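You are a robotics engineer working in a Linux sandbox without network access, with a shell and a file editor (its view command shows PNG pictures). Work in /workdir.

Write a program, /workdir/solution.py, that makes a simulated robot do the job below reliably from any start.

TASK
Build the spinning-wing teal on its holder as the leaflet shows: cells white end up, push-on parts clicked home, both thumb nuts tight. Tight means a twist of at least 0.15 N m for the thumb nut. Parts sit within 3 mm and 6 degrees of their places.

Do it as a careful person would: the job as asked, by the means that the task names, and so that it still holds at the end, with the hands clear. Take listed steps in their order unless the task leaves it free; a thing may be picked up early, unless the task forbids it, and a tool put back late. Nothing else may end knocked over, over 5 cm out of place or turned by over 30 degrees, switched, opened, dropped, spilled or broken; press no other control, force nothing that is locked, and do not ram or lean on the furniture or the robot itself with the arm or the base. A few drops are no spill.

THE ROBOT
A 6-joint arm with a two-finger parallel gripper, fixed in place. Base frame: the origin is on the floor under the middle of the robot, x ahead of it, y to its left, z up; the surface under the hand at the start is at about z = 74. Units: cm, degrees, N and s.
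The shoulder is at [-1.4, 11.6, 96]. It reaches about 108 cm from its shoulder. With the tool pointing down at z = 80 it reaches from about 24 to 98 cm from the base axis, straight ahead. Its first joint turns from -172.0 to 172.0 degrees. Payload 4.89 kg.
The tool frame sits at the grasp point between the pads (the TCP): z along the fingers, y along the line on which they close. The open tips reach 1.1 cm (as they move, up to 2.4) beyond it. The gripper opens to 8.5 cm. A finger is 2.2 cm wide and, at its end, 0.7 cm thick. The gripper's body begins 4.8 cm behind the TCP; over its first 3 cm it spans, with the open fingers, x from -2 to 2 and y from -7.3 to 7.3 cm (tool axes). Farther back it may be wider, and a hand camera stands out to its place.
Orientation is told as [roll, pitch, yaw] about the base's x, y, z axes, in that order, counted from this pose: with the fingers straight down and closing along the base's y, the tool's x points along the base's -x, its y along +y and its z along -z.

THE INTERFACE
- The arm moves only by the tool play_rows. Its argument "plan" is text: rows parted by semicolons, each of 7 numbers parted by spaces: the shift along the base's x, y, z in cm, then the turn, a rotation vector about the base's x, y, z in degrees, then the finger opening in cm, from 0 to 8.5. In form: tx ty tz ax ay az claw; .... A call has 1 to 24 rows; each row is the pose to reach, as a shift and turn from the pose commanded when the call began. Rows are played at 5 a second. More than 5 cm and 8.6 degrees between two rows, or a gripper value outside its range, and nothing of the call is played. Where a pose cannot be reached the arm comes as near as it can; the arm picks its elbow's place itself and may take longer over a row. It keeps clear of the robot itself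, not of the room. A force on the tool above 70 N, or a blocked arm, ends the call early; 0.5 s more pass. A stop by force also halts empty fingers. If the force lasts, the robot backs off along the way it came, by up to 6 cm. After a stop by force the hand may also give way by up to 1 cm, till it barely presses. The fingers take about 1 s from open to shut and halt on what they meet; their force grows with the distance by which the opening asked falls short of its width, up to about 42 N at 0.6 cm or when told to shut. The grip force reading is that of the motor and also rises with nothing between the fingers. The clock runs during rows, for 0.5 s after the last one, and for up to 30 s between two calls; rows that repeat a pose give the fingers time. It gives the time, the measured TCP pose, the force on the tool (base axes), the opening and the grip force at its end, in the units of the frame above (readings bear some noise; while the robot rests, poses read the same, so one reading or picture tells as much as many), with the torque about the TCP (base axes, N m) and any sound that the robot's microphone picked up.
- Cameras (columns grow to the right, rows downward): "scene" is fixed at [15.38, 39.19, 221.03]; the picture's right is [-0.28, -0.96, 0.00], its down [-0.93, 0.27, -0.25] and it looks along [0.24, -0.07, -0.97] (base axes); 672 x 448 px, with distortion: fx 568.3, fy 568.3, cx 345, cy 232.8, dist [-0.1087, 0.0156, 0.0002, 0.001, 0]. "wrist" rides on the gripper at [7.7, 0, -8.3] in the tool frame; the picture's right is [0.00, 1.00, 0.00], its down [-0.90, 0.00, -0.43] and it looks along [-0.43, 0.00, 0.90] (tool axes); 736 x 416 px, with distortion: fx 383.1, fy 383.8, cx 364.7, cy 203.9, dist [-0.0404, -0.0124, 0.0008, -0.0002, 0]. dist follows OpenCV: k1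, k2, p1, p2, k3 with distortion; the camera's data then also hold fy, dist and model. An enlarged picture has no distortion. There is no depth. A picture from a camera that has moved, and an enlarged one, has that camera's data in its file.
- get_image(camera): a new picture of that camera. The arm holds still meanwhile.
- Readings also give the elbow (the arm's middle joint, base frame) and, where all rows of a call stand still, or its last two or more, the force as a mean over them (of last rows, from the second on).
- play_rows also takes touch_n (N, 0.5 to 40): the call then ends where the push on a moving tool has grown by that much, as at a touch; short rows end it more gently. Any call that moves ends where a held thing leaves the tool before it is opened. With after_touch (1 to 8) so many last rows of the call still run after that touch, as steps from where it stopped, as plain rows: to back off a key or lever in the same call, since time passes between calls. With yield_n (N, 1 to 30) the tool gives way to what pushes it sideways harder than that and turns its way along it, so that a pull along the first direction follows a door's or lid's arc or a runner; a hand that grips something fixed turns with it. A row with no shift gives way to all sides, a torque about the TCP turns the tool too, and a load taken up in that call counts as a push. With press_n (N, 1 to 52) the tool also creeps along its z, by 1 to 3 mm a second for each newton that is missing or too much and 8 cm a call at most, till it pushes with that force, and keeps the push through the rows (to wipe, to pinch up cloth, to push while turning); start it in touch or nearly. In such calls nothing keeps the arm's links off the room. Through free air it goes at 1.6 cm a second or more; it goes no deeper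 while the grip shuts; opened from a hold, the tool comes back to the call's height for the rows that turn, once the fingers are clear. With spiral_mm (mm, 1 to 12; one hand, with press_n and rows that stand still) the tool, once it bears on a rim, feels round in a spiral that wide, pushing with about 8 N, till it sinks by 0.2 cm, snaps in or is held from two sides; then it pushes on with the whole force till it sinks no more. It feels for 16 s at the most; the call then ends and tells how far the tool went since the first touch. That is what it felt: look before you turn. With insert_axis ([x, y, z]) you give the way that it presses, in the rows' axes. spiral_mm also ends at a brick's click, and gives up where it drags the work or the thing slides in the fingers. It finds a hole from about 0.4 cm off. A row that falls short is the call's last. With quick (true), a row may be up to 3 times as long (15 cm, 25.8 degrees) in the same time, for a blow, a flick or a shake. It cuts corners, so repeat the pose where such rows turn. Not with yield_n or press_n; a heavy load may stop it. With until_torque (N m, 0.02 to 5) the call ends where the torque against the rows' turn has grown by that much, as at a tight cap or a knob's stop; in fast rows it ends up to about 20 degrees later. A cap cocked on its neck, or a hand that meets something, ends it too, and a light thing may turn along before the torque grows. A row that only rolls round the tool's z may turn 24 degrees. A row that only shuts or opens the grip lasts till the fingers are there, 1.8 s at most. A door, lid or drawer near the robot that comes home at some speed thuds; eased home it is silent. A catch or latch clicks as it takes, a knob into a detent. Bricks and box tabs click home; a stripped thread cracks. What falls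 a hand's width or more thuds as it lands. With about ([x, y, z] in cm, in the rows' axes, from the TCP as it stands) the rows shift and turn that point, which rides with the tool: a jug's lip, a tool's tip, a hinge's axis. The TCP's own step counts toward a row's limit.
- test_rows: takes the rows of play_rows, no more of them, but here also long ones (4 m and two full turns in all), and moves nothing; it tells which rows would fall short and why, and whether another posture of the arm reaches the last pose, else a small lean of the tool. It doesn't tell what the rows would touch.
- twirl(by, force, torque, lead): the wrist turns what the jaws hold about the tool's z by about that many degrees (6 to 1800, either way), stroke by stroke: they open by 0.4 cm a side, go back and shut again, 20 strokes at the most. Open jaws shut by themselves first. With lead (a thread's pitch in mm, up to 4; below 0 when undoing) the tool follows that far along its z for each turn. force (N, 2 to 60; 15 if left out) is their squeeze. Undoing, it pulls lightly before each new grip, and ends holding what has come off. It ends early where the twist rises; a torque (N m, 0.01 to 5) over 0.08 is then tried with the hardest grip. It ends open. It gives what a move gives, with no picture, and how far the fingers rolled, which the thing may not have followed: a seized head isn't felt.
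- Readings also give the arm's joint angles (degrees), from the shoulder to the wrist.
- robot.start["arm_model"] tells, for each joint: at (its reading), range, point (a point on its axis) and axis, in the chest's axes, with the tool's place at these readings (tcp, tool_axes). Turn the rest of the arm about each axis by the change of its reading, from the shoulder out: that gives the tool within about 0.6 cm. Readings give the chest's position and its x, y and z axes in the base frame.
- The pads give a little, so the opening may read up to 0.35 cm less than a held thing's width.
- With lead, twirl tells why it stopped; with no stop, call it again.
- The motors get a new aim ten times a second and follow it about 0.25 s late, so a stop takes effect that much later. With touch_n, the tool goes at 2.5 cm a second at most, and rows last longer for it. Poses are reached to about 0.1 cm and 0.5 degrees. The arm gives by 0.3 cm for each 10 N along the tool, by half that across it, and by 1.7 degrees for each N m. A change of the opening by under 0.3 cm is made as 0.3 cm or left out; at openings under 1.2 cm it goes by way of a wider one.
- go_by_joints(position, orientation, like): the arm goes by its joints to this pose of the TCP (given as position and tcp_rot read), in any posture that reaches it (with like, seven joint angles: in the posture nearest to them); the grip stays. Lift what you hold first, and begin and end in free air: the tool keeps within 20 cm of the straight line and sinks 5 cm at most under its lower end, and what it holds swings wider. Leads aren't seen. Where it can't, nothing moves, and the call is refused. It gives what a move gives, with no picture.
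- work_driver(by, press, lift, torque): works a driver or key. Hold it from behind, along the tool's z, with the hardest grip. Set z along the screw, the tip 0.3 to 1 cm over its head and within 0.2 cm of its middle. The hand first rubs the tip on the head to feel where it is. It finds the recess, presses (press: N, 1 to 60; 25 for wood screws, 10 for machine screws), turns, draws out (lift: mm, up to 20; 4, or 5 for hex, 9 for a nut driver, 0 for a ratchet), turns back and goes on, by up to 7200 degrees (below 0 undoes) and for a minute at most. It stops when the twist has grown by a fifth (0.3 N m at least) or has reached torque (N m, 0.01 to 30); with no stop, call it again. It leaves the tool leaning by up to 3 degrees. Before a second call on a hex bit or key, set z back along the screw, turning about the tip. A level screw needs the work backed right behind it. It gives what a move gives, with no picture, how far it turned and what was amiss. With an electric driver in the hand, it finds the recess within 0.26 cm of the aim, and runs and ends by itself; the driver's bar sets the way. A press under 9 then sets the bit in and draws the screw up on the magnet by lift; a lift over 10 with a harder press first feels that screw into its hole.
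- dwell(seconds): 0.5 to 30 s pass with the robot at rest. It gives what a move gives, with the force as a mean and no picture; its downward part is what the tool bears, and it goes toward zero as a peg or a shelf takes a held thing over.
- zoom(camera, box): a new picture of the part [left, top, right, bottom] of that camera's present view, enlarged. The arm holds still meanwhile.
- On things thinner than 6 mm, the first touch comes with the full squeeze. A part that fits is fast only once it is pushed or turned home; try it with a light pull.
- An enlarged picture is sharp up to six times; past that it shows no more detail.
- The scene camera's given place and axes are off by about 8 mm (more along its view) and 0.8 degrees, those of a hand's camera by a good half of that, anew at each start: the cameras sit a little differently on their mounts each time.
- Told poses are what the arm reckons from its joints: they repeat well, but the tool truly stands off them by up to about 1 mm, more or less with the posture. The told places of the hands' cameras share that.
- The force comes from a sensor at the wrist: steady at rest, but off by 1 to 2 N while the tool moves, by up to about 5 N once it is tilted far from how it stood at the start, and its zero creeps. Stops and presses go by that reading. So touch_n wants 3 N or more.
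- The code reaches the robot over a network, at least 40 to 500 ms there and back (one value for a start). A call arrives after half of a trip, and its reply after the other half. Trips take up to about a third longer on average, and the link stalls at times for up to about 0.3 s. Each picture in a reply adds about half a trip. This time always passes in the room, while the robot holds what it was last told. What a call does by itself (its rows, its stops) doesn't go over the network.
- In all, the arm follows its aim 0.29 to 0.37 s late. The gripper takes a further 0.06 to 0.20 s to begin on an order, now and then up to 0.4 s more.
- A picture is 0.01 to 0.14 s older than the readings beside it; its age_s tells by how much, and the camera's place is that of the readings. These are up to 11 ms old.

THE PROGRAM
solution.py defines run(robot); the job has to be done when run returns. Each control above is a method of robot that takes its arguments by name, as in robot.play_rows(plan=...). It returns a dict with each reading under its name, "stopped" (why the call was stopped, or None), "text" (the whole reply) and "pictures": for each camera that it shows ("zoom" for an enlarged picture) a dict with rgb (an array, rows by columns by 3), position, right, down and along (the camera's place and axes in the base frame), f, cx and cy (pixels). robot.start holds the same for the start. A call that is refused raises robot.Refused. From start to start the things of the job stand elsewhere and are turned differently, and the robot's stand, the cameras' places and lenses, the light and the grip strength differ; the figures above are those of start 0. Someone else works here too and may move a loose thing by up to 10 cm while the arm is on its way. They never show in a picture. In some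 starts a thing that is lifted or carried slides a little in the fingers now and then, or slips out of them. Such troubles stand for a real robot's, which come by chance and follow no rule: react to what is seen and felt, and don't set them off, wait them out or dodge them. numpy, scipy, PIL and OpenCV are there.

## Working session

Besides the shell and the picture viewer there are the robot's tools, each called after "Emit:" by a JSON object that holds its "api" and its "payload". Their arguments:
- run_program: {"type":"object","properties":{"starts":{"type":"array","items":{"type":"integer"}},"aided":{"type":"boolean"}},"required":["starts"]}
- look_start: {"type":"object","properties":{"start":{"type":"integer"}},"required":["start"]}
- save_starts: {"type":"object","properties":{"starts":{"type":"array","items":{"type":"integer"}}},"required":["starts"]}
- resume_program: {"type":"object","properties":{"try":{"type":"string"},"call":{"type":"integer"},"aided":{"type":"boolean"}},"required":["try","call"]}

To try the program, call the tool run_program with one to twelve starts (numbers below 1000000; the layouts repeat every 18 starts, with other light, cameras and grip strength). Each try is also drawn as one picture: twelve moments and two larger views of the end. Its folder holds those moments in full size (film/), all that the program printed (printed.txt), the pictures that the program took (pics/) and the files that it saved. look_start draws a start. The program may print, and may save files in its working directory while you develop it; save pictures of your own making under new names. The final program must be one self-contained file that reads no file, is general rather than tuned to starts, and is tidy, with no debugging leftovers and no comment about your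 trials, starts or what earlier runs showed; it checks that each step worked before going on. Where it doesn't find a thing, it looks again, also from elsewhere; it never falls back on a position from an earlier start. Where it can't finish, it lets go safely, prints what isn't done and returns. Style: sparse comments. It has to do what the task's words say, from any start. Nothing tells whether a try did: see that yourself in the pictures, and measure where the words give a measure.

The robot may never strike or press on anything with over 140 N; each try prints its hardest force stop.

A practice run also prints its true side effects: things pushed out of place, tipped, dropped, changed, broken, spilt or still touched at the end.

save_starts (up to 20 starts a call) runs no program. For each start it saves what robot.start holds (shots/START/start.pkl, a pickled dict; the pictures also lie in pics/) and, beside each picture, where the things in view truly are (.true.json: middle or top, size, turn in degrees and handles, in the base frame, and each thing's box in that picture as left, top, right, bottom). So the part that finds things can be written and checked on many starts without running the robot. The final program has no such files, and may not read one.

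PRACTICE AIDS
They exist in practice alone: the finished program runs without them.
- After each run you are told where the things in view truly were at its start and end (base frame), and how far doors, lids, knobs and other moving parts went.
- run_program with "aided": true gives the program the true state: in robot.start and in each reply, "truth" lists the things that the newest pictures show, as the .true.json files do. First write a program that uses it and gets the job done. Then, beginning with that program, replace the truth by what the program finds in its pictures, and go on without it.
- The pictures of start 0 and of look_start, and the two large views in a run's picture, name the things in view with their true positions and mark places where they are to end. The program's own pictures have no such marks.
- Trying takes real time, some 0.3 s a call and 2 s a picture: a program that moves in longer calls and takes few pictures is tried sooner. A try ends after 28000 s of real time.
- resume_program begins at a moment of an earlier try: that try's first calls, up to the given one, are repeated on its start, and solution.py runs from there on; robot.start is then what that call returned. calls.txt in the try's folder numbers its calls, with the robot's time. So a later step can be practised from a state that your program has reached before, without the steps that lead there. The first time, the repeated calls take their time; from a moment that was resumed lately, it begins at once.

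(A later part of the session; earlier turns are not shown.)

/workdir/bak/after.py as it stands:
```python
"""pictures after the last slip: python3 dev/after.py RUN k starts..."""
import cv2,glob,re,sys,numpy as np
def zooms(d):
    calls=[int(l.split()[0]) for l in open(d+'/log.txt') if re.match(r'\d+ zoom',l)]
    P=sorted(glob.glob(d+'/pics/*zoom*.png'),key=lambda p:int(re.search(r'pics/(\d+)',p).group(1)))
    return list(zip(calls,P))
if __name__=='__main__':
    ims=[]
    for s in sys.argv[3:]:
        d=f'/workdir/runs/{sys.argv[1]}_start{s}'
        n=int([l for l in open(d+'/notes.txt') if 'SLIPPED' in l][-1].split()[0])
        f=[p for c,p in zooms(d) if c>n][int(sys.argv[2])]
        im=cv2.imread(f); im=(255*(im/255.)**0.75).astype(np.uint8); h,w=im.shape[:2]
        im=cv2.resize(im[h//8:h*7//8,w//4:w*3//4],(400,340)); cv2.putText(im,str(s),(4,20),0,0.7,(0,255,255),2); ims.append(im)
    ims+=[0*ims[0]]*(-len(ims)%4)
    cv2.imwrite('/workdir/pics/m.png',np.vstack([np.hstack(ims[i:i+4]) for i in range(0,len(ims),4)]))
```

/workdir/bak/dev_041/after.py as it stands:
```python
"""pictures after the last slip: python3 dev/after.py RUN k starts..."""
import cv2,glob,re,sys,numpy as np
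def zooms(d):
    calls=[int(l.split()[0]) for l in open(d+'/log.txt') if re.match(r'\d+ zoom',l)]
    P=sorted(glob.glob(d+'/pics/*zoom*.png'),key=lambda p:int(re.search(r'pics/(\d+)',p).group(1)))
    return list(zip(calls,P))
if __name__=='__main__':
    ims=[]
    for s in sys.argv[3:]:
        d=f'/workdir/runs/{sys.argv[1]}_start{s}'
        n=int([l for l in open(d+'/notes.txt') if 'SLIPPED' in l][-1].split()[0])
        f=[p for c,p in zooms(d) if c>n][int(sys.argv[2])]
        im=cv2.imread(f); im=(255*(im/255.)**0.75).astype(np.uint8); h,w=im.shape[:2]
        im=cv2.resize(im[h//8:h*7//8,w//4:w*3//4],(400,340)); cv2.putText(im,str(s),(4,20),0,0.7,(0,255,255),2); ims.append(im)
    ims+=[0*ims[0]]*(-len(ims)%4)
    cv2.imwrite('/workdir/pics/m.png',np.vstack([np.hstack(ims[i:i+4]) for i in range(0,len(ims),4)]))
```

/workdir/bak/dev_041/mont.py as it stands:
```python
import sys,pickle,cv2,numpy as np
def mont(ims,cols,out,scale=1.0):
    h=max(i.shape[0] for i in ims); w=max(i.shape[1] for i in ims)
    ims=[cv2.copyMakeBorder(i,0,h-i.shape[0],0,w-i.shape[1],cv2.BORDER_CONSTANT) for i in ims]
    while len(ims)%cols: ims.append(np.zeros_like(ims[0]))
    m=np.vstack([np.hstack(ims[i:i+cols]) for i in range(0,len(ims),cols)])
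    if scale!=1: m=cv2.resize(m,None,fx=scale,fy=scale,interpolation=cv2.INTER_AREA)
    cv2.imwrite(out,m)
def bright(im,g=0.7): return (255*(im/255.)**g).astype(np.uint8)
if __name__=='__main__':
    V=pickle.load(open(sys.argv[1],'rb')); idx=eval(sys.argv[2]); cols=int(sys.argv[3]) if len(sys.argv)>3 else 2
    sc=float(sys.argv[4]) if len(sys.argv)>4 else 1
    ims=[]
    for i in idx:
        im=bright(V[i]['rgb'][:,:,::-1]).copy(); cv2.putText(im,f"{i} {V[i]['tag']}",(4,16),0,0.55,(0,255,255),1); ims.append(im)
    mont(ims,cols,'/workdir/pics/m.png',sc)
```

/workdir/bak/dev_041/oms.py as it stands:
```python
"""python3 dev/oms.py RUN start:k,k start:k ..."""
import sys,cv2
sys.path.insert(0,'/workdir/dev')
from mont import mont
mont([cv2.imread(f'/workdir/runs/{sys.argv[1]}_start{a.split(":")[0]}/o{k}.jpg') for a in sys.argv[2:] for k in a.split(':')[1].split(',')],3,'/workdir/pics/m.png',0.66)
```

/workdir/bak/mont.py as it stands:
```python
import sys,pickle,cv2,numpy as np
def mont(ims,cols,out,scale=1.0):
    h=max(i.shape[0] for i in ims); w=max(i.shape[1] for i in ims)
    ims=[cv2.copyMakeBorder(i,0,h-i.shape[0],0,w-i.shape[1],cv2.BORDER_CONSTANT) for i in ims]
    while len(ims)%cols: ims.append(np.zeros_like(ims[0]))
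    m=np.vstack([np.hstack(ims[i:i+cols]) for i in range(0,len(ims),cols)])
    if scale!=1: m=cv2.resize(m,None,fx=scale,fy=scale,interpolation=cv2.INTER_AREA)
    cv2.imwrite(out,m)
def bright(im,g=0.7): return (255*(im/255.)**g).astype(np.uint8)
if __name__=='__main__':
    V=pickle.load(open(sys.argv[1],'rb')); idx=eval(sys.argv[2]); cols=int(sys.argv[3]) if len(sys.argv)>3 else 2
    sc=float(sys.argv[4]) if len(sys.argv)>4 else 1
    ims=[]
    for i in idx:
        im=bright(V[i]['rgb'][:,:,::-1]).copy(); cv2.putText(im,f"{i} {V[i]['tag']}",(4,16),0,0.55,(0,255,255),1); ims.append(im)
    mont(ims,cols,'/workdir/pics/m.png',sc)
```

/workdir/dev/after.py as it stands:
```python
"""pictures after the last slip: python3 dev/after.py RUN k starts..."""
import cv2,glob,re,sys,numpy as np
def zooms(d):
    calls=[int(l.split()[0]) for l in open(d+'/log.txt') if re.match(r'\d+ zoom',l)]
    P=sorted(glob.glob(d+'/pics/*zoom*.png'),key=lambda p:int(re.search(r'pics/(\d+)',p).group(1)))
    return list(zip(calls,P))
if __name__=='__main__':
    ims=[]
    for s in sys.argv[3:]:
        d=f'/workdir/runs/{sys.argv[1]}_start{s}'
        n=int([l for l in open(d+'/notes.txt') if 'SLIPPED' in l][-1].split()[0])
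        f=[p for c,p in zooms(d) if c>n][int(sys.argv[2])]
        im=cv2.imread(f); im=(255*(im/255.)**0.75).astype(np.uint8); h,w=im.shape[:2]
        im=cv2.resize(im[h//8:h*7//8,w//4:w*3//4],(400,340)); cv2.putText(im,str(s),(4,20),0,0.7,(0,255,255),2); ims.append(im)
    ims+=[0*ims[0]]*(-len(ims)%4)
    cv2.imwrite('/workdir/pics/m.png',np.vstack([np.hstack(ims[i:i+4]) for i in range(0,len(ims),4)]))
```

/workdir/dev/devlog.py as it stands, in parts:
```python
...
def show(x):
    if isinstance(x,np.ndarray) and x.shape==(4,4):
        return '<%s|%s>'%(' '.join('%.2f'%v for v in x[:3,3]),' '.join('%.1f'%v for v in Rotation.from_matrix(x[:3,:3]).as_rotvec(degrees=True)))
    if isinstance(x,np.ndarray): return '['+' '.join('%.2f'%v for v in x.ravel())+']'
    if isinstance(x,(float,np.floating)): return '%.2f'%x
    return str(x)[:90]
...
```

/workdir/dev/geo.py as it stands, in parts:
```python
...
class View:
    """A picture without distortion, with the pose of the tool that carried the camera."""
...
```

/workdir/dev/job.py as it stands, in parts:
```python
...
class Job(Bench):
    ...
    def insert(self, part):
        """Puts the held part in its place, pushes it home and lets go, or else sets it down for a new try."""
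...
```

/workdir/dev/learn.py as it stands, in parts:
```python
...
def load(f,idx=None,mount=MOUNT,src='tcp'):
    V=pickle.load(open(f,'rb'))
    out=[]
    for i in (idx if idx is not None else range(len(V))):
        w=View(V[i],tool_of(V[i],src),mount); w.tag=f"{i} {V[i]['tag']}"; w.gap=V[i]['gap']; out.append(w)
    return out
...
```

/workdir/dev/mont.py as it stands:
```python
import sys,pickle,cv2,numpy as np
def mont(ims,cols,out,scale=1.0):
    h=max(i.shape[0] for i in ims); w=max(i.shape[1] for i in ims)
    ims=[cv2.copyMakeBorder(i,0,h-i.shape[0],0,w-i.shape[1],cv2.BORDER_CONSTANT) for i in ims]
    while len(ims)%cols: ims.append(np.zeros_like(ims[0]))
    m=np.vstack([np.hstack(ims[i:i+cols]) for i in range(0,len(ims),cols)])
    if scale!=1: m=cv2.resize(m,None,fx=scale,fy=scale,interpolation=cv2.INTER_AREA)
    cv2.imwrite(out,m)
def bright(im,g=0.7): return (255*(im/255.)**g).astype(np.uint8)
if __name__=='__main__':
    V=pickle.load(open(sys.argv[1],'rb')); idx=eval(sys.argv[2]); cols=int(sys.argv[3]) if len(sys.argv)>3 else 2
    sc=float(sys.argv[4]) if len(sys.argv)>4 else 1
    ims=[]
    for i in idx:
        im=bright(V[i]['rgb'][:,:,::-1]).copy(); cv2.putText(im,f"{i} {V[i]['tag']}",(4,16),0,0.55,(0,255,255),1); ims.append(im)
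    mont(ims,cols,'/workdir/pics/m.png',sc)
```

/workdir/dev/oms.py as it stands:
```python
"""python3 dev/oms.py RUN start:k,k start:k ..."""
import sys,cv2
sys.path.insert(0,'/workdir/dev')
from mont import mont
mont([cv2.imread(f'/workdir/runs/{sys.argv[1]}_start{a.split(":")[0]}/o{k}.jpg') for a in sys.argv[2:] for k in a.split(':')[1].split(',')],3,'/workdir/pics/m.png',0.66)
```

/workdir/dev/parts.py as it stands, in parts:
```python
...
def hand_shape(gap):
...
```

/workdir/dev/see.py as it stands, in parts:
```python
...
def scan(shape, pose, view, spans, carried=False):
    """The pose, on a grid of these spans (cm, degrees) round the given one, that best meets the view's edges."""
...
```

Emit:
{"api": "run_program", "payload": {"starts": [146,147,148,149,150,151,152,153,154,155,156,157]}}

```text
start 146: the program ran to its end; ended at 1038 s after 384 calls; force stops 0; side effects: teal nut0 on the floor; picture: runs/042_start146/film.png
truly, at the start (base frame, cm): battery cell middle [41.1, 25.7, 75.6], turned 40.0 degrees; battery cell middle [52.9, 81.3, 75.6], turned -151.0 degrees; teal tail middle [71.2, -0.3, 74.4], turned 175.0 degrees; back shell middle [62.7, 60.0, 77.2], turned 169.0 degrees; belly shell middle [59.3, 41.4, 78.5], turned -14.0 degrees; wing motor middle [66.2, 20.7, 76.2], turned -75.0 degrees; battery bridge middle [42.4, 62.4, 74.5], turned -55.0 degrees; remote receiver middle [66.3, 12.2, 74.6], turned -45.0 degrees; thumb nut middle [63.4, 71.8, 74.7], turned 171.0 degrees; thumb nut middle [66.7, 76.7, 74.7], turned 2.0 degrees; teal head middle [79.5, 21.4, 75.7], turned 91.0 degrees; decoy wing middle [49.1, -2.8, 76.0], turned 1.0 degrees; decoy wing middle [59.2, -2.4, 76.0], turned -3.0 degrees
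truly, at the end (base frame, cm): teal tail middle [72.0, 29.0, 81.5], turned -180.0 degrees; back shell middle [59.9, 29.0, 85.2], turned -180.0 degrees; belly shell middle [59.6, 29.0, 82.5], turned -180.0 degrees; thumb nut middle [66.7, 76.7, 74.7], turned 2.0 degrees; teal head middle [79.5, 21.4, 75.7], turned 91.0 degrees; decoy wing middle [49.1, -2.8, 76.0], turned 1.0 degrees; decoy wing middle [59.2, -2.4, 76.0], turned -3.0 degrees; leaflet middle [93.6, 29.6, 87.3], turned -90.0 degrees
Not done: there is no way to take the front thumb nut; not in place: front thumb nut, rear thumb nut, head, right wing, left wing

start 147: the program ran to its end; ended at 1385 s after 666 calls; force stops 0; side effects: none; picture: runs/042_start147/film.png
truly, at the start (base frame, cm): battery cell middle [52.7, 29.9, 75.6], turned 163.0 degrees; battery cell middle [54.4, 64.9, 75.6], turned 49.0 degrees; teal tail middle [77.9, 24.7, 74.4], turned -95.0 degrees; back shell middle [73.3, 73.9, 77.2], turned -175.0 degrees; belly shell middle [61.6, 50.3, 78.5], turned -164.0 degrees; wing motor middle [80.0, 1.9, 76.2], turned -68.0 degrees; battery bridge middle [49.5, 72.9, 74.5], turned -100.0 degrees; remote receiver middle [56.1, 18.7, 74.6], turned -120.0 degrees; thumb nut middle [82.4, 55.2, 74.7], turned 94.0 degrees; thumb nut middle [49.4, 66.1, 74.7], turned -6.0 degrees; teal head middle [80.5, 34.6, 75.7], turned 6.0 degrees; decoy wing middle [54.3, -4.0, 76.0], turned 0.0 degrees; decoy wing middle [63.7, -1.9, 76.0], turned -2.0 degrees
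truly, at the end (base frame, cm): teal tail middle [77.0, 29.1, 81.5], turned -180.0 degrees; back shell middle [64.9, 29.0, 85.2], turned -180.0 degrees; belly shell middle [64.6, 29.0, 82.5], turned 180.0 degrees; thumb nut middle [58.0, 29.0, 86.4], turned -2.0 degrees; thumb nut middle [74.6, 29.0, 85.2], turned -75.0 degrees; teal head middle [52.0, 29.0, 86.4], turned 180.0 degrees; decoy wing middle [63.2, 43.1, 82.0], turned 180.0 degrees; decoy wing middle [63.2, 14.9, 82.0], turned 0.0 degrees; leaflet middle [98.1, 31.3, 87.3], turned -90.0 degrees
The teal is built.

start 148: the program ran to its end; ended at 1331 s after 646 calls; force stops 0; side effects: none; picture: runs/042_start148/film.png
truly, at the start (base frame, cm): battery cell middle [46.1, 18.6, 75.6], turned -173.0 degrees; battery cell middle [41.9, 59.4, 75.6], turned -57.0 degrees; teal tail middle [41.1, -17.1, 74.4], turned -58.0 degrees; back shell middle [60.9, 49.5, 77.2], turned -179.0 degrees; belly shell middle [55.1, 33.1, 78.5], turned -10.0 degrees; wing motor middle [52.8, 10.9, 76.2], turned -87.0 degrees; battery bridge middle [55.8, 65.4, 74.5], turned -126.0 degrees; remote receiver middle [76.1, 15.8, 74.6], turned -145.0 degrees; thumb nut middle [66.6, 60.9, 74.7], turned 123.0 degrees; thumb nut middle [73.2, 60.1, 74.7], turned 138.0 degrees; teal head middle [75.1, -9.1, 75.7], turned 172.0 degrees; decoy wing middle [49.8, -12.6, 76.0], turned -2.0 degrees; decoy wing middle [60.3, -14.0, 76.0], turned 0.0 degrees
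truly, at the end (base frame, cm): teal tail middle [72.0, 18.9, 81.5], turned 180.0 degrees; back shell middle [59.9, 19.0, 85.2], turned 179.0 degrees; belly shell middle [59.6, 19.0, 82.5], turned 180.0 degrees; thumb nut middle [69.6, 18.9, 85.2], turned 61.0 degrees; thumb nut middle [53.0, 19.0, 86.4], turned 163.0 degrees; teal head middle [47.0, 19.0, 86.4], turned 180.0 degrees; decoy wing middle [58.1, 4.9, 82.0], turned 0.0 degrees; decoy wing middle [58.3, 33.1, 82.0], turned 180.0 degrees; leaflet middle [92.5, 10.7, 87.3], turned -91.0 degrees
The teal is built.

start 149: the program ran to its end; ended at 1363 s after 600 calls; force stops 0; side effects: none; picture: runs/042_start149/film.png
truly, at the start (base frame, cm): battery cell middle [34.8, 35.2, 75.6], turned -59.0 degrees; battery cell middle [38.3, 69.4, 75.6], turned -41.0 degrees; teal tail middle [37.1, 4.5, 74.4], turned -15.0 degrees; back shell middle [62.6, 52.0, 77.2], turned -168.0 degrees; belly shell middle [54.5, 27.9, 78.5], turned -175.0 degrees; wing motor middle [47.9, 2.8, 76.2], turned -64.0 degrees; battery bridge middle [39.3, 62.4, 74.5], turned -178.0 degrees; remote receiver middle [34.8, -11.6, 74.6], turned -143.0 degrees; thumb nut middle [48.4, 67.6, 74.7], turned -62.0 degrees; thumb nut middle [70.5, 67.3, 74.7], turned 75.0 degrees; teal head middle [69.1, 8.1, 75.7], turned 124.0 degrees; decoy wing middle [44.3, -14.0, 76.0], turned 0.0 degrees; decoy wing middle [53.8, -14.5, 76.0], turned -1.0 degrees
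truly, at the end (base frame, cm): teal tail middle [67.1, 19.0, 81.5], turned 179.0 degrees; back shell middle [54.8, 19.0, 85.2], turned 180.0 degrees; belly shell middle [54.6, 19.0, 82.5], turned -180.0 degrees; thumb nut middle [64.6, 19.0, 85.2], turned -144.0 degrees; thumb nut middle [48.0, 19.0, 86.4], turned -7.0 degrees; teal head middle [41.9, 19.0, 86.5], turned -180.0 degrees; decoy wing middle [53.2, 4.9, 82.0], turned 0.0 degrees; decoy wing middle [53.2, 33.1, 82.0], turned 180.0 degrees; leaflet middle [87.5, 16.7, 87.3], turned -92.0 degrees
The teal is built.

start 150: the program ran to its end; ended at 1254 s after 630 calls; force stops 0; side effects: none; picture: runs/042_start150/film.png
truly, at the start (base frame, cm): battery cell middle [57.6, 14.0, 75.6], turned 23.0 degrees; battery cell middle [60.2, 56.2, 75.6], turned -78.0 degrees; teal tail middle [50.8, 13.2, 74.4], turned 113.0 degrees; back shell middle [68.7, 42.1, 77.2], turned -180.0 degrees; belly shell middle [56.1, 25.5, 78.5], turned 179.0 degrees; wing motor middle [60.3, 0.2, 76.2], turned -117.0 degrees; battery bridge middle [52.0, 53.4, 74.5], turned 17.0 degrees; remote receiver middle [45.8, -8.5, 74.6], turned 125.0 degrees; thumb nut middle [76.3, 51.5, 74.7], turned 112.0 degrees; thumb nut middle [45.3, 42.6, 74.7], turned 28.0 degrees; teal head middle [75.5, 7.7, 75.7], turned -142.0 degrees; decoy wing middle [54.3, -24.0, 76.0], turned 0.0 degrees; decoy wing middle [65.3, -24.0, 76.0], turned 0.0 degrees; leaflet middle [92.3, 12.5, 87.3], turned -89.0 degrees
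truly, at the end (base frame, cm): teal tail middle [77.0, 8.9, 81.5], turned 179.0 degrees; back shell middle [64.8, 9.0, 85.2], turned 180.0 degrees; belly shell middle [64.6, 9.0, 82.5], turned 180.0 degrees; thumb nut middle [74.6, 8.9, 85.2], turned 49.0 degrees; thumb nut middle [58.0, 9.0, 86.4], turned -31.0 degrees; teal head middle [52.0, 9.0, 86.4], turned -180.0 degrees; decoy wing middle [63.2, 23.1, 82.0], turned 180.0 degrees; decoy wing middle [63.2, -5.1, 82.0], turned 0.0 degrees; leaflet middle [92.3, 12.5, 87.3], turned -89.0 degrees
The teal is built.

start 151: the program ran to its end; ended at 1003 s after 494 calls; force stops 0; side effects: none; picture: runs/042_start151/film.png
truly, at the start (base frame, cm): battery cell middle [50.7, 31.6, 75.6], turned -60.0 degrees; battery cell middle [67.2, 54.4, 75.6], turned -168.0 degrees; teal tail middle [53.7, 6.0, 74.4], turned -29.0 degrees; back shell middle [61.1, 42.5, 77.2], turned 176.0 degrees; belly shell middle [69.0, 23.7, 78.5], turned -173.0 degrees; wing motor middle [65.9, 0.0, 76.2], turned 101.0 degrees; battery bridge middle [47.3, 67.8, 74.5], turned -106.0 degrees; remote receiver middle [44.6, 2.8, 74.6], turned -11.0 degrees; thumb nut middle [68.0, 60.9, 74.7], turned 69.0 degrees; thumb nut middle [53.9, 52.1, 74.7], turned -32.0 degrees; teal head middle [78.2, -7.2, 75.7], turned -51.0 degrees; decoy wing middle [54.3, -19.0, 76.0], turned 0.0 degrees; decoy wing middle [65.1, -17.7, 76.0], turned -5.0 degrees
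truly, at the end (base frame, cm): teal tail middle [77.0, 14.0, 81.5], turned -179.0 degrees; back shell middle [64.9, 13.9, 85.2], turned 180.0 degrees; belly shell middle [64.6, 14.0, 82.5], turned 180.0 degrees; thumb nut middle [74.6, 14.0, 85.2], turned -4.0 degrees; thumb nut middle [58.0, 14.0, 86.4], turned -87.0 degrees; teal head middle [52.0, 13.9, 86.4], turned 180.0 degrees; decoy wing middle [63.2, 28.1, 82.0], turned -180.0 degrees; decoy wing middle [63.2, -0.1, 82.0], turned 0.0 degrees; leaflet middle [96.1, 21.6, 87.3], turned -91.0 degrees
The teal is built.

start 152: the program ran to its end; ended at 1124 s after 500 calls; force stops 0; side effects: none; picture: runs/042_start152/film.png
truly, at the start (base frame, cm): battery cell middle [35.4, 8.5, 75.6], turned 52.0 degrees; battery cell middle [38.2, 62.3, 75.6], turned -15.0 degrees; teal tail middle [65.0, 20.3, 74.4], turned -162.0 degrees; back shell middle [53.4, 49.9, 77.2], turned -178.0 degrees; belly shell middle [47.5, 32.3, 78.5], turned -171.0 degrees; wing motor middle [60.6, 9.6, 76.2], turned -27.0 degrees; battery bridge middle [35.3, 50.6, 74.5], turned 159.0 degrees; remote receiver middle [65.8, 30.9, 74.6], turned 84.0 degrees; thumb nut middle [36.9, 69.0, 74.7], turned 122.0 degrees; thumb nut middle [59.5, 65.6, 74.7], turned 168.0 degrees; teal head middle [60.3, -2.8, 75.7], turned 13.0 degrees; decoy wing middle [39.0, -12.8, 76.0], turned 0.0 degrees; decoy wing middle [49.5, -11.6, 76.0], turned -1.0 degrees
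truly, at the end (base frame, cm): teal tail middle [62.0, 19.0, 81.5], turned -180.0 degrees; back shell middle [49.9, 18.9, 85.2], turned 180.0 degrees; belly shell middle [49.6, 19.0, 82.5], turned 180.0 degrees; thumb nut middle [59.6, 19.0, 85.2], turned 125.0 degrees; thumb nut middle [43.0, 19.0, 86.4], turned 82.0 degrees; teal head middle [37.1, 18.9, 86.4], turned -180.0 degrees; decoy wing middle [48.2, 4.9, 82.0], turned 0.0 degrees; decoy wing middle [48.2, 33.1, 82.0], turned -180.0 degrees; leaflet middle [82.6, 20.6, 87.3], turned -92.0 degrees
The teal is built.

start 153: the program ran to its end; ended at 1580 s after 782 calls; force stops 0; side effects: none; picture: runs/042_start153/film.png
truly, at the start (base frame, cm): battery cell middle [42.9, 11.5, 75.6], turned -148.0 degrees; battery cell middle [58.9, 73.5, 75.6], turned 177.0 degrees; teal tail middle [39.6, -14.7, 74.4], turned -49.0 degrees; back shell middle [61.3, 49.0, 77.2], turned -180.0 degrees; belly shell middle [54.6, 34.9, 78.5], turned 174.0 degrees; wing motor middle [55.8, 4.3, 76.2], turned -48.0 degrees; battery bridge middle [50.5, 64.6, 74.5], turned -94.0 degrees; remote receiver middle [64.7, 10.8, 74.6], turned 26.0 degrees; thumb nut middle [62.8, 68.2, 74.7], turned -125.0 degrees; thumb nut middle [80.1, 55.6, 74.7], turned -54.0 degrees; teal head middle [75.0, 34.3, 75.7], turned -19.0 degrees; decoy wing middle [49.5, -12.0, 76.0], turned -5.0 degrees; decoy wing middle [60.3, -14.0, 76.0], turned 0.0 degrees
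truly, at the end (base frame, cm): teal tail middle [72.1, 19.0, 81.5], turned -180.0 degrees; back shell middle [59.8, 19.0, 85.2], turned 180.0 degrees; belly shell middle [59.6, 19.0, 82.5], turned 180.0 degrees; thumb nut middle [53.0, 19.0, 86.4], turned 166.0 degrees; thumb nut middle [69.6, 19.0, 85.2], turned -99.0 degrees; teal head middle [47.0, 19.0, 86.4], turned 180.0 degrees; decoy wing middle [58.2, 4.9, 82.0], turned 0.0 degrees; decoy wing middle [58.2, 33.1, 82.0], turned 180.0 degrees; leaflet middle [91.6, 22.8, 87.3], turned -90.0 degrees
The teal is built.

start 154: the program ran to its end; ended at 1549 s after 671 calls; force stops 0; side effects: none; picture: runs/042_start154/film.png
truly, at the start (base frame, cm): battery cell middle [64.1, 19.0, 75.6], turned -6.0 degrees; battery cell middle [63.5, 63.3, 75.6], turned -88.0 degrees; teal tail middle [68.7, -20.0, 74.4], turned 179.0 degrees; back shell middle [57.1, 45.8, 77.2], turned -2.0 degrees; belly shell middle [55.3, 31.6, 78.5], turned 176.0 degrees; wing motor middle [49.0, 5.0, 76.2], turned -66.0 degrees; battery bridge middle [38.3, 57.3, 74.5], turned -5.0 degrees; remote receiver middle [36.1, 24.8, 74.6], turned 126.0 degrees; thumb nut middle [37.8, 48.0, 74.7], turned 147.0 degrees; thumb nut middle [34.0, 66.7, 74.7], turned -69.0 degrees; teal head middle [71.3, 14.4, 75.7], turned -172.0 degrees; decoy wing middle [44.9, -17.5, 76.0], turned 5.0 degrees; decoy wing middle [55.3, -19.0, 76.0], turned 0.0 degrees; leaflet middle [87.0, 10.8, 87.3], turned -90.0 degrees
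truly, at the end (base frame, cm): teal tail middle [67.0, 14.0, 81.5], turned -180.0 degrees; back shell middle [54.8, 14.1, 85.2], turned -180.0 degrees; belly shell middle [54.6, 14.0, 82.5], turned 180.0 degrees; thumb nut middle [48.0, 14.0, 86.4], turned 76.0 degrees; thumb nut middle [64.6, 14.0, 85.2], turned -177.0 degrees; teal head middle [75.3, -0.3, 76.8], turned -1.0 degrees; decoy wing middle [44.9, -17.5, 76.0], turned 5.0 degrees; decoy wing middle [55.3, -19.0, 76.0], turned 0.0 degrees; leaflet middle [87.0, 10.8, 87.3], turned -89.0 degrees
Not done: there is no way to take the head; not in place: head, right wing, left wing

start 155: the program ran to its end; ended at 1424 s after 669 calls; force stops 0; side effects: none; picture: runs/042_start155/film.png
truly, at the start (base frame, cm): battery cell middle [47.3, 43.9, 75.6], turned -21.0 degrees; battery cell middle [43.3, 67.9, 75.6], turned 151.0 degrees; teal tail middle [55.5, 8.0, 74.4], turned -27.0 degrees; back shell middle [65.0, 56.5, 77.2], turned 180.0 degrees; belly shell middle [60.1, 34.5, 78.5], turned 2.0 degrees; wing motor middle [54.6, 18.4, 76.2], turned 102.0 degrees; battery bridge middle [62.0, 73.9, 74.5], turned -158.0 degrees; remote receiver middle [65.6, 13.2, 74.6], turned -49.0 degrees; thumb nut middle [44.7, 58.8, 74.7], turned 173.0 degrees; thumb nut middle [54.2, 67.0, 74.7], turned -110.0 degrees; teal head middle [76.7, 2.5, 75.7], turned 153.0 degrees; decoy wing middle [54.0, -7.5, 76.0], turned -3.0 degrees; decoy wing middle [65.3, -9.0, 76.0], turned 0.0 degrees
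truly, at the end (base frame, cm): teal tail middle [77.0, 23.9, 81.5], turned 178.0 degrees; back shell middle [64.9, 24.0, 85.2], turned 180.0 degrees; belly shell middle [64.6, 24.0, 82.5], turned 180.0 degrees; thumb nut middle [58.0, 24.0, 86.4], turned 84.0 degrees; thumb nut middle [74.6, 24.0, 85.2], turned -177.0 degrees; teal head middle [52.1, 24.0, 86.4], turned 180.0 degrees; decoy wing middle [63.1, 38.1, 82.0], turned -180.0 degrees; decoy wing middle [63.3, 9.9, 82.0], turned 0.0 degrees; leaflet middle [92.6, 32.1, 87.3], turned -91.0 degrees
The teal is built.

start 156: the program ran to its end; ended at 1558 s after 707 calls; force stops 0; side effects: none; picture: runs/042_start156/film.png
truly, at the start (base frame, cm): battery cell middle [35.4, 7.1, 75.6], turned 75.0 degrees; battery cell middle [56.7, 59.4, 75.6], turned -61.0 degrees; teal tail middle [47.2, 2.7, 74.4], turned 91.0 degrees; back shell middle [56.2, 47.2, 77.2], turned 174.0 degrees; belly shell middle [50.6, 30.0, 78.5], turned 180.0 degrees; wing motor middle [45.8, 14.1, 76.2], turned -106.0 degrees; battery bridge middle [35.5, 42.6, 74.5], turned -25.0 degrees; remote receiver middle [57.2, 2.9, 74.6], turned -179.0 degrees; thumb nut middle [38.3, 59.0, 74.7], turned -75.0 degrees; thumb nut middle [66.1, 62.5, 74.7], turned 87.0 degrees; teal head middle [77.3, -15.7, 75.7], turned -166.0 degrees; decoy wing middle [45.6, -19.2, 76.0], turned 4.0 degrees; decoy wing middle [55.3, -19.0, 76.0], turned 0.0 degrees
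truly, at the end (base frame, cm): teal tail middle [67.0, 14.0, 81.5], turned 179.0 degrees; back shell middle [54.9, 14.0, 85.2], turned -180.0 degrees; belly shell middle [54.6, 14.0, 82.5], turned -180.0 degrees; thumb nut middle [48.0, 14.0, 86.4], turned -149.0 degrees; thumb nut middle [64.6, 14.0, 85.2], turned 17.0 degrees; teal head middle [42.1, 13.9, 86.4], turned -180.0 degrees; decoy wing middle [53.2, -0.1, 82.0], turned 0.0 degrees; decoy wing middle [53.2, 28.1, 82.0], turned 180.0 degrees; leaflet middle [82.9, 13.3, 87.3], turned -79.0 degrees
The teal is built.

start 157: the program ran to its end; ended at 850 s after 389 calls; force stops 0; side effects: none; picture: runs/042_start157/film.png
truly, at the start (base frame, cm): battery cell middle [33.7, 14.8, 75.6], turned -140.0 degrees; battery cell middle [37.0, 54.6, 75.6], turned 66.0 degrees; teal tail middle [56.9, -7.5, 74.4], turned -17.0 degrees; back shell middle [51.3, 39.0, 77.2], turned -180.0 degrees; belly shell middle [44.1, 25.0, 78.5], turned 7.0 degrees; wing motor middle [42.9, -6.6, 76.2], turned -119.0 degrees; battery bridge middle [48.5, 55.4, 74.5], turned -171.0 degrees; remote receiver middle [31.9, -11.5, 74.6], turned -104.0 degrees; thumb nut middle [70.4, 36.7, 74.7], turned -22.0 degrees; thumb nut middle [43.8, 47.7, 74.7], turned 105.0 degrees; teal head middle [37.9, 7.0, 75.7], turned 56.0 degrees; decoy wing middle [40.0, -21.8, 76.0], turned 2.0 degrees; decoy wing middle [50.3, -24.0, 76.0], turned 0.0 degrees
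truly, at the end (base frame, cm): teal tail middle [62.0, 9.0, 81.5], turned -180.0 degrees; back shell middle [49.8, 9.0, 85.2], turned 180.0 degrees; belly shell middle [49.6, 9.0, 82.5], turned -180.0 degrees; thumb nut middle [93.7, 33.1, 75.1], turned 114.0 degrees; thumb nut middle [43.0, 9.0, 86.4], turned 53.0 degrees; teal head middle [29.8, 36.1, 76.6], turned 76.0 degrees; decoy wing middle [40.0, -21.8, 76.0], turned 2.0 degrees; decoy wing middle [50.3, -24.0, 76.0], turned 0.0 degrees; leaflet middle [74.6, 2.2, 87.3], turned -97.0 degrees; leaflet middle [111.1, 9.0, 87.3], turned 90.0 degrees
Not done: there is no way to take the rear thumb nut; not in place: rear thumb nut, head, right wing, left wing
```

```bash
cd /workdir && rm dev/drops.txt && python3 dev/sum.py 042 | cut -c1-420; grep -c DROP runs/042_*/notes.txt | cut -d: -f2 | tr '\n' ' '
```

```text
start146 touch 9 tight 0 | 66:~motor; 80:~motor; 92:trace 0.75; 123:~receiver; 141:~receiver; 184:~cell; 214:~cell; 228:~cell; 308:held tail 0.45; 343:~nut; 358:~nut; 370:trace 0.28; 377:trace 0.75; 383 TROUBLE there is no way to take the front thumb nut
start147 touch 20 tight 4 | 44:~tail; 58:~head; 132:~receiver; 238:MISS; 254:~tail; 315:~back; 347:press back; 372:~nut; 386:~nut; clicks 7 0 0
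start148 touch 16 tight 4 | 100:~receiver; 181:~cell; 247:~tail; 261:~tail; 328:~nut; 362:~nut; clicks 7 0 0
start149 touch 14 tight 4 | 48:~motor; 115:~cell; 129:~cell; 518:~wing; 534:~wing; clicks 7 0 0
start150 touch 15 tight 4 | 60:~tail; 75:~head; 90:~head; 102:trace 0.84; 135:~belly; 149:~belly; 177:locate wing motor 0.23; 224:~receiver; 273:~cell; 287:~cell; clicks 7 0 0
start151 touch 17 tight 4 | 100:~receiver; 112:trace 0.84; 118 FELL IN receiver; 122:press rece; 195:spiral tail; 465:~wing; clicks 7 0 0
start152 touch 14 tight 4 | 28:~tail; 207:~nut; 313:~nut; 327:~nut; clicks 7 0 0
start153 touch 22 tight 4 | 31:~receiver; 65:~motor; 159:~bridge; 232:~bridge; 498:~nut; 512:~nut; 626:~head; 709:~wing; 753:~wing; clicks 7 0 0
start154 touch 11 tight 4 | 44:~cell; 94:~motor; 106:trace 0.73; 119:~motor; 171:~motor; 220:~receiver; 281:~cell; 311:~cell; 355:~bridge; 437:press back; 629:~head; 638:locate head 0.45; 645:~head; 654:locate head 0.46; 659:~head; 670 TROUBLE there is no way to take the head
start155 touch 13 tight 4 | 65:~motor; 77:trace 0.73; 90:~motor; 102:trace 0.72; 108 FELL IN wing motor; 112:press bell; 124:~receiver; 157:~receiver; 220:~cell; 232:trace 0.68; 290:~tail; 306:~tail; 373:~nut; 387:~nut; clicks 7 0 0
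start156 touch 15 tight 4 | 29:~motor; 41:trace 0.60; 54:~motor; 70:~belly; 159:~receiver; 193:~receiver; 287:~tail; 541:MISS; 589:~wing; 640:~wing; 655:~wing; clicks 7 0 0
start157 touch 8 tight 2 | 44:~belly; 92:press moto; 249:~nut; 279:~nut; 291:trace 0.81; 297 FELL IN front thumb nut; 381:~nut; 388 TROUBLE there is no way to take the rear thumb nut
8 7 6 5 8 2 3 9 7 9 9 3 
```

```bash
cd /workdir && f(){ awk -v a=$2 -v b=$3 '$1>=a && $1<=b' runs/042_start$1/notes.txt | grep -v " try \| spot .* 0\.[0-4]" | cut -c1-135; echo; }; f 146 338 383; f 154 620 670; f 157 375 388; f 147 230 241; f 156 535 543
```

```text
338 locate front thumb nut 0.91 <-0.03 -0.04 -0.01|-0.0 -0.0 0.0> #81
341 pick front thumb nut -0.01 <-0.00 -0.01 -0.01|0.1 0.0 0.1> [-0.80 0.90 1.20]
342 DROP front thumb nut 1 [1.57 40.73 5.61]
343 SLIPPED front thumb nut <59.09 67.79 83.68|-64.9 158.6 5.1> None None
344 == CP front thumb nut
350 inspect front thumb nut 0.86 <65.42 69.90 75.57|-179.7 9.3 -0.0> #82
350 inspect front thumb nut 0.86 <65.42 69.90 75.57|-179.7 9.3 -0.0> #83
353 locate front thumb nut 0.65 <-0.04 0.04 0.04|-0.0 -0.0 0.0> #84
356 pick front thumb nut -0.08 <-0.00 0.03 -0.03|0.1 0.3 -0.1> [-0.50 1.20 0.40]
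357 DROP front thumb nut 12 [-8.29 29.00 5.35]
358 SLIPPED front thumb nut <50.08 57.14 83.28|-19.2 163.2 49.8> None None
359 == CP front thumb nut
370 trace front thumb nut 0.28 <53.34 28.74 85.45|18.8 -5.5 -178.6> #85
370 trace front thumb nut 0.28 <53.34 28.74 85.45|18.8 -5.5 -178.6> #86
370 trace front thumb nut 0.28 <53.34 28.74 85.45|18.8 -5.5 -178.6> #87
377 trace front thumb nut 0.75 <63.79 29.32 85.32|13.1 -9.9 55.0> #88
377 trace front thumb nut 0.75 <63.79 29.32 85.32|13.1 -9.9 55.0> #89
377 trace front thumb nut 0.75 <63.79 29.32 85.32|13.1 -9.9 55.0> #90
381 flat front thumb nut 0.00 None
383 inspect front thumb nut 0.71 <64.21 28.85 85.09|-19.1 6.7 87.3> #91
383 inspect front thumb nut 0.71 <64.21 28.85 85.09|-19.1 6.7 87.3> #92
383 inspect front thumb nut 0.71 <64.21 28.85 85.09|-19.1 6.7 87.3> #93
383 TROUBLE there is no way to take the front thumb nut

620 tight [0.22 0.17 0.08 0.25] 0.03 33.20 [1.50 -3.10 -0.50] None
622 == CP head
624 locate head 0.79 <-0.03 0.00 -0.03|-0.0 -0.2 -0.0> #113
627 pick head 0.02 <-0.03 -0.03 -0.12|-0.3 -0.2 -0.3> [-0.70 0.50 2.10]
628 DROP head 0 [7.19 -13.97 0.22]
629 SLIPPED head <61.83 0.06 78.27|-0.0 -179.9 -0.2> None None
630 == CP head
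632 spot head 0.68 <65.63 1.08 75.63|74.7 -55.7 -59.6>
636 inspect head 0.81 <65.73 1.04 75.61|78.5 -52.4 -62.1> #114
636 inspect head 0.81 <65.73 1.04 75.61|78.5 -52.4 -62.1> #115
638 locate head 0.45 <0.47 0.06 -0.04|0.9 -8.6 -0.3> #116
640 locate head 0.50 <0.50 0.08 -0.04|0.8 -7.7 -0.2> #117
643 pick head -0.23 <-0.08 -0.02 -0.09|-0.0 -0.5 -0.1> [-1.30 -0.50 4.20]
644 DROP head 7 [9.24 -15.54 3.25]
645 SLIPPED head <63.82 -1.43 81.26|51.8 165.1 43.6> None None
646 == CP head
652 inspect head 0.84 <68.69 0.28 75.64|67.5 -75.1 -85.9> #118
652 inspect head 0.84 <68.69 0.28 75.64|67.5 -75.1 -85.9> #119
654 locate head 0.46 <0.39 0.07 -0.03|0.9 -6.7 -0.2> #120
657 pick head -0.19 <-0.03 0.04 -0.03|-0.1 -0.3 0.0> [-1.40 0.90 2.10]
659 SLIPPED head <65.98 -1.81 85.55|-68.9 -134.2 -32.7> stopped in row 16: the held thing left the tool; the commanded pose is now the 
660 == CP head
662 spot head 0.50 <71.00 -0.44 74.80|-8.4 27.1 -3.0>
668 flat head 0.36 <74.61 -3.62 75.68|3.8 120.2 127.6>
670 inspect head 0.70 <72.71 -0.15 79.04|-178.7 1.7 -13.3> #121
670 inspect head 0.70 <72.71 -0.15 79.04|-178.7 1.7 -13.3> #122
670 inspect head 0.70 <72.71 -0.15 79.04|-178.7 1.7 -13.3> #123
670 TROUBLE there is no way to take the head

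376 locate rear thumb nut 0.92 <-0.03 0.02 -0.01|-0.0 -0.0 -0.0> #71
379 pick rear thumb nut -0.08 <-0.03 0.02 0.04|0.1 -0.0 0.1> [-0.20 -0.20 0.60]
380 == CP rear thumb nut held
381 SLIPPED rear thumb nut <67.14 23.31 91.54|16.3 -179.2 -0.5> stopped in row 9: the held thing left the tool; the commanded pose is n
382 == CP rear thumb nut
384 spot rear thumb nut 0.60 <94.40 32.60 75.21|-100.1 42.6 100.2>
388 inspect rear thumb nut 0.85 <92.92 32.73 75.27|-18.7 88.6 18.7> #72
388 inspect rear thumb nut 0.85 <92.92 32.73 75.27|-18.7 88.6 18.7> #73
388 TROUBLE there is no way to take the rear thumb nut

231 placed battery bridge 0.98 <-0.03 0.01 0.00|0.1 0.3 0.0> #54
231 == CP tail
234 locate tail 0.99 <-0.02 0.02 -0.05|-0.1 -0.0 -0.1> #55
237 pick tail -6.70 <-0.06 -0.03 -0.38|-0.1 0.0 0.2> [-1.70 -0.60 8.70]
238 MISS tail <-0.04 -0.05 -0.34|-0.1 -0.1 0.1> [0.00 -0.10 -0.30] [0.01 0.00 -0.01]

535 inspect head 0.84 <71.10 -4.90 75.72|66.7 -76.7 -86.0> #91
535 inspect head 0.84 <71.10 -4.90 75.72|66.7 -76.7 -86.0> #92
537 locate head 0.52 <0.40 0.05 -0.01|0.9 -6.9 -0.2> #93
540 pick head -2.95 <-0.07 -0.03 -0.14|0.0 -0.3 -0.3> [0.20 -1.70 2.10]
541 MISS head <-0.00 -0.02 -0.08|0.0 -0.3 -0.3> [0.70 -1.40 -0.30] [0.06 0.04 0.13]
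```

```bash
cd /workdir && python3 dev/oms.py 042 154:114,115,116,118,120,121 156:91,92,93
```

```text
(no output)
```

View /workdir/pics/m.png

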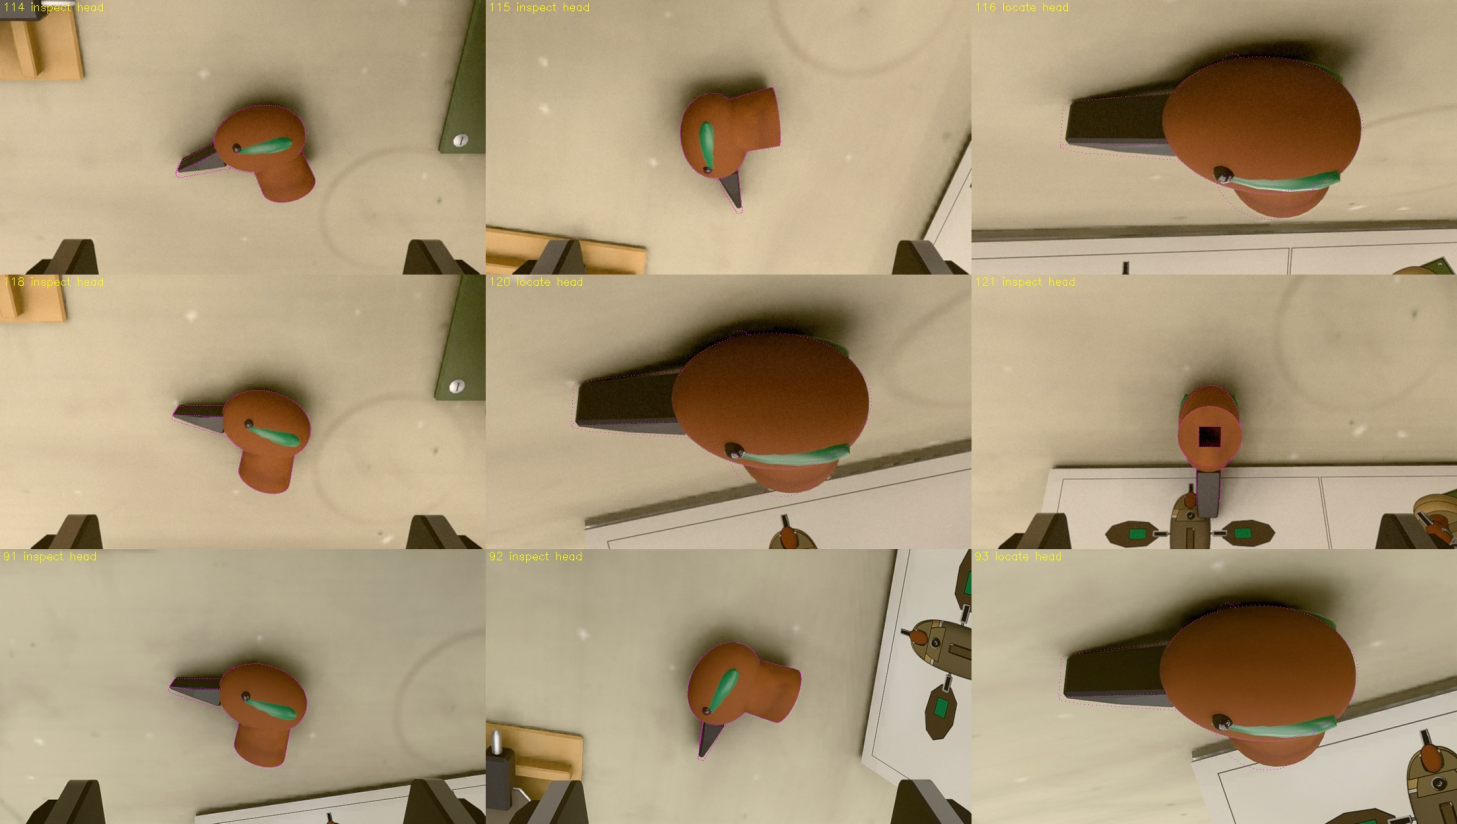

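```bash
cd /workdir && python3 - <<'E'
import glob,re
for f in sorted(glob.glob('runs/034_*/notes.txt')+glob.glob('runs/04[12]_*/notes.txt')):
    last='';loc=''
    for l in open(f,errors='ignore'):
        if ' inspect head' in l: last='I%s'%l.split()[3]
        if ' locate head' in l: loc=l.split(' head ')[1].strip()
        if ' pick head' in l:
            g=float(l.split()[3]); s=float(loc.split()[0])
            if s<0.66 or abs(g)>0.12: print(f[5:17],last or '-',loc,g)
            last=''
E
grep -h " pick head" runs/034_*/notes.txt runs/04[12]_*/notes.txt | wc -l
```

```text
034_start100 - 0.85 <-0.01 -0.03 -0.02|1.4 -1.9 -0.4> #9 -0.2
034_start104 I0.89 0.52 <-0.20 -0.01 0.17|0.1 2.2 0.0> #57 0.01
034_start106 - 0.94 <0.12 0.02 -0.03|-0.2 -1.1 -0.8> #57 -0.16
034_start107 I0.87 0.51 <-0.15 -0.01 -0.08|0.1 2.6 0.0> #75 0.06
034_start109 - 0.94 <0.09 -0.07 0.02|0.3 0.5 1.3> #73 -0.2
041_start134 I0.87 0.78 <0.02 0.07 -0.01|0.0 0.2 -0.0> #95 -0.2
041_start136 - 0.82 <0.02 -0.06 0.02|-0.7 -1.0 -1.2> #14 -0.16
041_start136 I0.88 0.88 <-0.13 -0.17 -0.06|-2.9 2.2 -3.2> #47 -0.21
041_start138 I0.86 0.61 <0.00 -0.07 -0.10|-0.2 0.0 0.2> #108 0.01
041_start139 I0.81 0.53 <0.36 0.01 -0.09|-0.5 -6.2 0.5> #100 -0.15
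041_start140 I0.92 0.59 <-0.09 -0.02 -0.05|0.1 0.9 0.1> #129 0.02
041_start143 - 0.65 <0.04 -0.02 -0.00|0.1 -1.3 2.8> #6 -0.03
041_start143 I0.79 0.65 <0.05 0.00 0.03|-0.0 -0.3 -0.0> #10 0.01
041_start145 - 0.83 <-0.13 -0.13 -0.05|0.3 0.7 0.6> #85 -0.16
041_start145 I0.84 0.63 <-0.03 0.00 0.01|-0.1 -0.3 0.1> #96 -0.03
041_start145 I0.82 0.56 <0.01 -0.04 -0.07|-0.0 0.2 0.0> #99 0.01
041_start145 I0.82 0.59 <0.00 -0.05 -0.02|-0.1 0.4 -0.0> #103 0.01
041_start145 I0.77 0.57 <-0.02 -0.02 -0.06|-0.0 0.2 0.0> #107 0.01
042_start147 I0.84 0.91 <0.05 0.01 0.01|0.0 0.0 -0.0> #11 -0.21
042_start150 I0.86 0.80 <0.04 0.03 -0.01|0.1 0.0 0.0> #15 -0.2
042_start153 I0.78 0.80 <-0.02 -0.05 0.01|-0.0 -0.0 0.0> #113 -0.17
042_start153 I0.84 0.64 <0.04 -0.07 -0.02|0.0 -0.7 0.0> #117 0.01
042_start154 - 0.92 <-0.03 -0.04 -0.19|0.9 -2.0 -1.0> #8 -0.16
042_start154 I0.81 0.50 <0.50 0.08 -0.04|0.8 -7.7 -0.2> #117 -0.23
042_start154 I0.84 0.46 <0.39 0.07 -0.03|0.9 -6.7 -0.2> #120 -0.19
042_start156 I0.84 0.52 <0.40 0.05 -0.01|0.9 -6.9 -0.2> #93 -2.95
100
```

```bash
cd /workdir && cat > /tmp/c.py <<'E'
import sys; sys.path.insert(0,'/workdir/dev')
from load import *
def vw(run,k):
    d=pickle.load(open(f'/workdir/runs/{run}/v{k}.pkl','rb'))
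    return View(d,d['tool'],d['mount'],[(hand_shape(d['gap']),d['tool'])]+[(KINDS[n].shape,T) for n,T in d['blockers']]),d['items']
K=KINDS['head']; sh=K.shape
for run,a,b in (('042_start154',115,116),('042_start154',119,120),('042_start156',92,93),('041_start139',99,100),('034_start104',56,57),('034_start107',74,75),('041_start145',98,99)):
    P=vw(run,a)[1][0][1]; v,it=vw(run,b); out=[]
    sc=scan(sh,P,v,(0.9,0.9,0,0,0,8))
    for st in (P,sc):
        for sl in (FLAT,LEANING):
            p,s=fit(sh,st,[v],(*sl[:5],10)); out.append('%.2f %s'%(s,devlog.show(inv(P)@p)))
    print(run,b,*out,sep='\n   ')
E
python3 /tmp/c.py
```

```text
042_start154
   116
   0.46 <0.02 0.05 0.14|0.0 0.7 -0.1>
   0.61 <0.00 0.02 0.01|0.1 -0.1 -3.1>
   0.45 <0.47 0.06 -0.04|0.9 -8.6 -0.3>
   0.66 <0.01 0.04 0.10|-1.2 -0.6 -4.4>
042_start154
   120
   0.49 <0.06 -0.04 -0.02|0.1 -0.5 -0.2>
   0.66 <0.04 -0.05 -0.03|-1.0 -0.0 -2.4>
   0.46 <0.39 0.07 -0.03|0.9 -6.7 -0.2>
   0.65 <0.05 -0.02 0.09|-1.6 -0.8 -2.7>
042_start156
   93
   0.49 <0.03 -0.07 -0.01|-0.1 0.1 -0.1>
   0.67 <0.04 -0.06 0.07|-1.6 -0.8 -2.4>
   0.52 <0.40 0.05 -0.01|0.9 -6.9 -0.2>
   0.70 <0.04 -0.05 0.09|-1.7 -0.9 -2.6>
041_start139
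   100
   0.39 <-0.08 0.02 0.10|0.2 3.0 -0.2>
   0.50 <-0.03 -0.06 -0.02|-1.9 1.7 -0.4>
   0.53 <0.36 0.01 -0.09|-0.5 -6.2 0.5>
   0.54 <0.27 -0.06 -0.03|-1.1 -4.4 1.4>
034_start104
   57
   0.53 <-0.18 -0.01 0.17|0.1 1.9 0.1>
   0.65 <-0.01 -0.13 -0.05|-0.1 -0.8 1.6>
   0.52 <-0.20 -0.01 0.17|0.1 2.2 0.0>
   0.65 <-0.01 -0.13 -0.05|-0.1 -0.8 1.6>
034_start107
   75
   0.51 <0.01 -0.03 -0.04|-0.1 -0.8 -0.1>
   0.65 <-0.02 -0.07 -0.21|0.8 -0.2 1.7>
   0.51 <-0.15 -0.01 -0.08|0.1 2.6 0.0>
   0.65 <-0.02 -0.07 -0.21|0.8 -0.2 1.7>
041_start145
   99
   0.58 <0.01 -0.04 -0.06|-0.1 0.3 -0.0>
   0.79 <0.01 -0.02 -0.06|0.1 0.7 -4.2>
   0.56 <0.01 -0.04 -0.07|-0.0 0.2 0.0>
   0.79 <0.01 -0.02 -0.06|0.1 0.7 -4.2>
```

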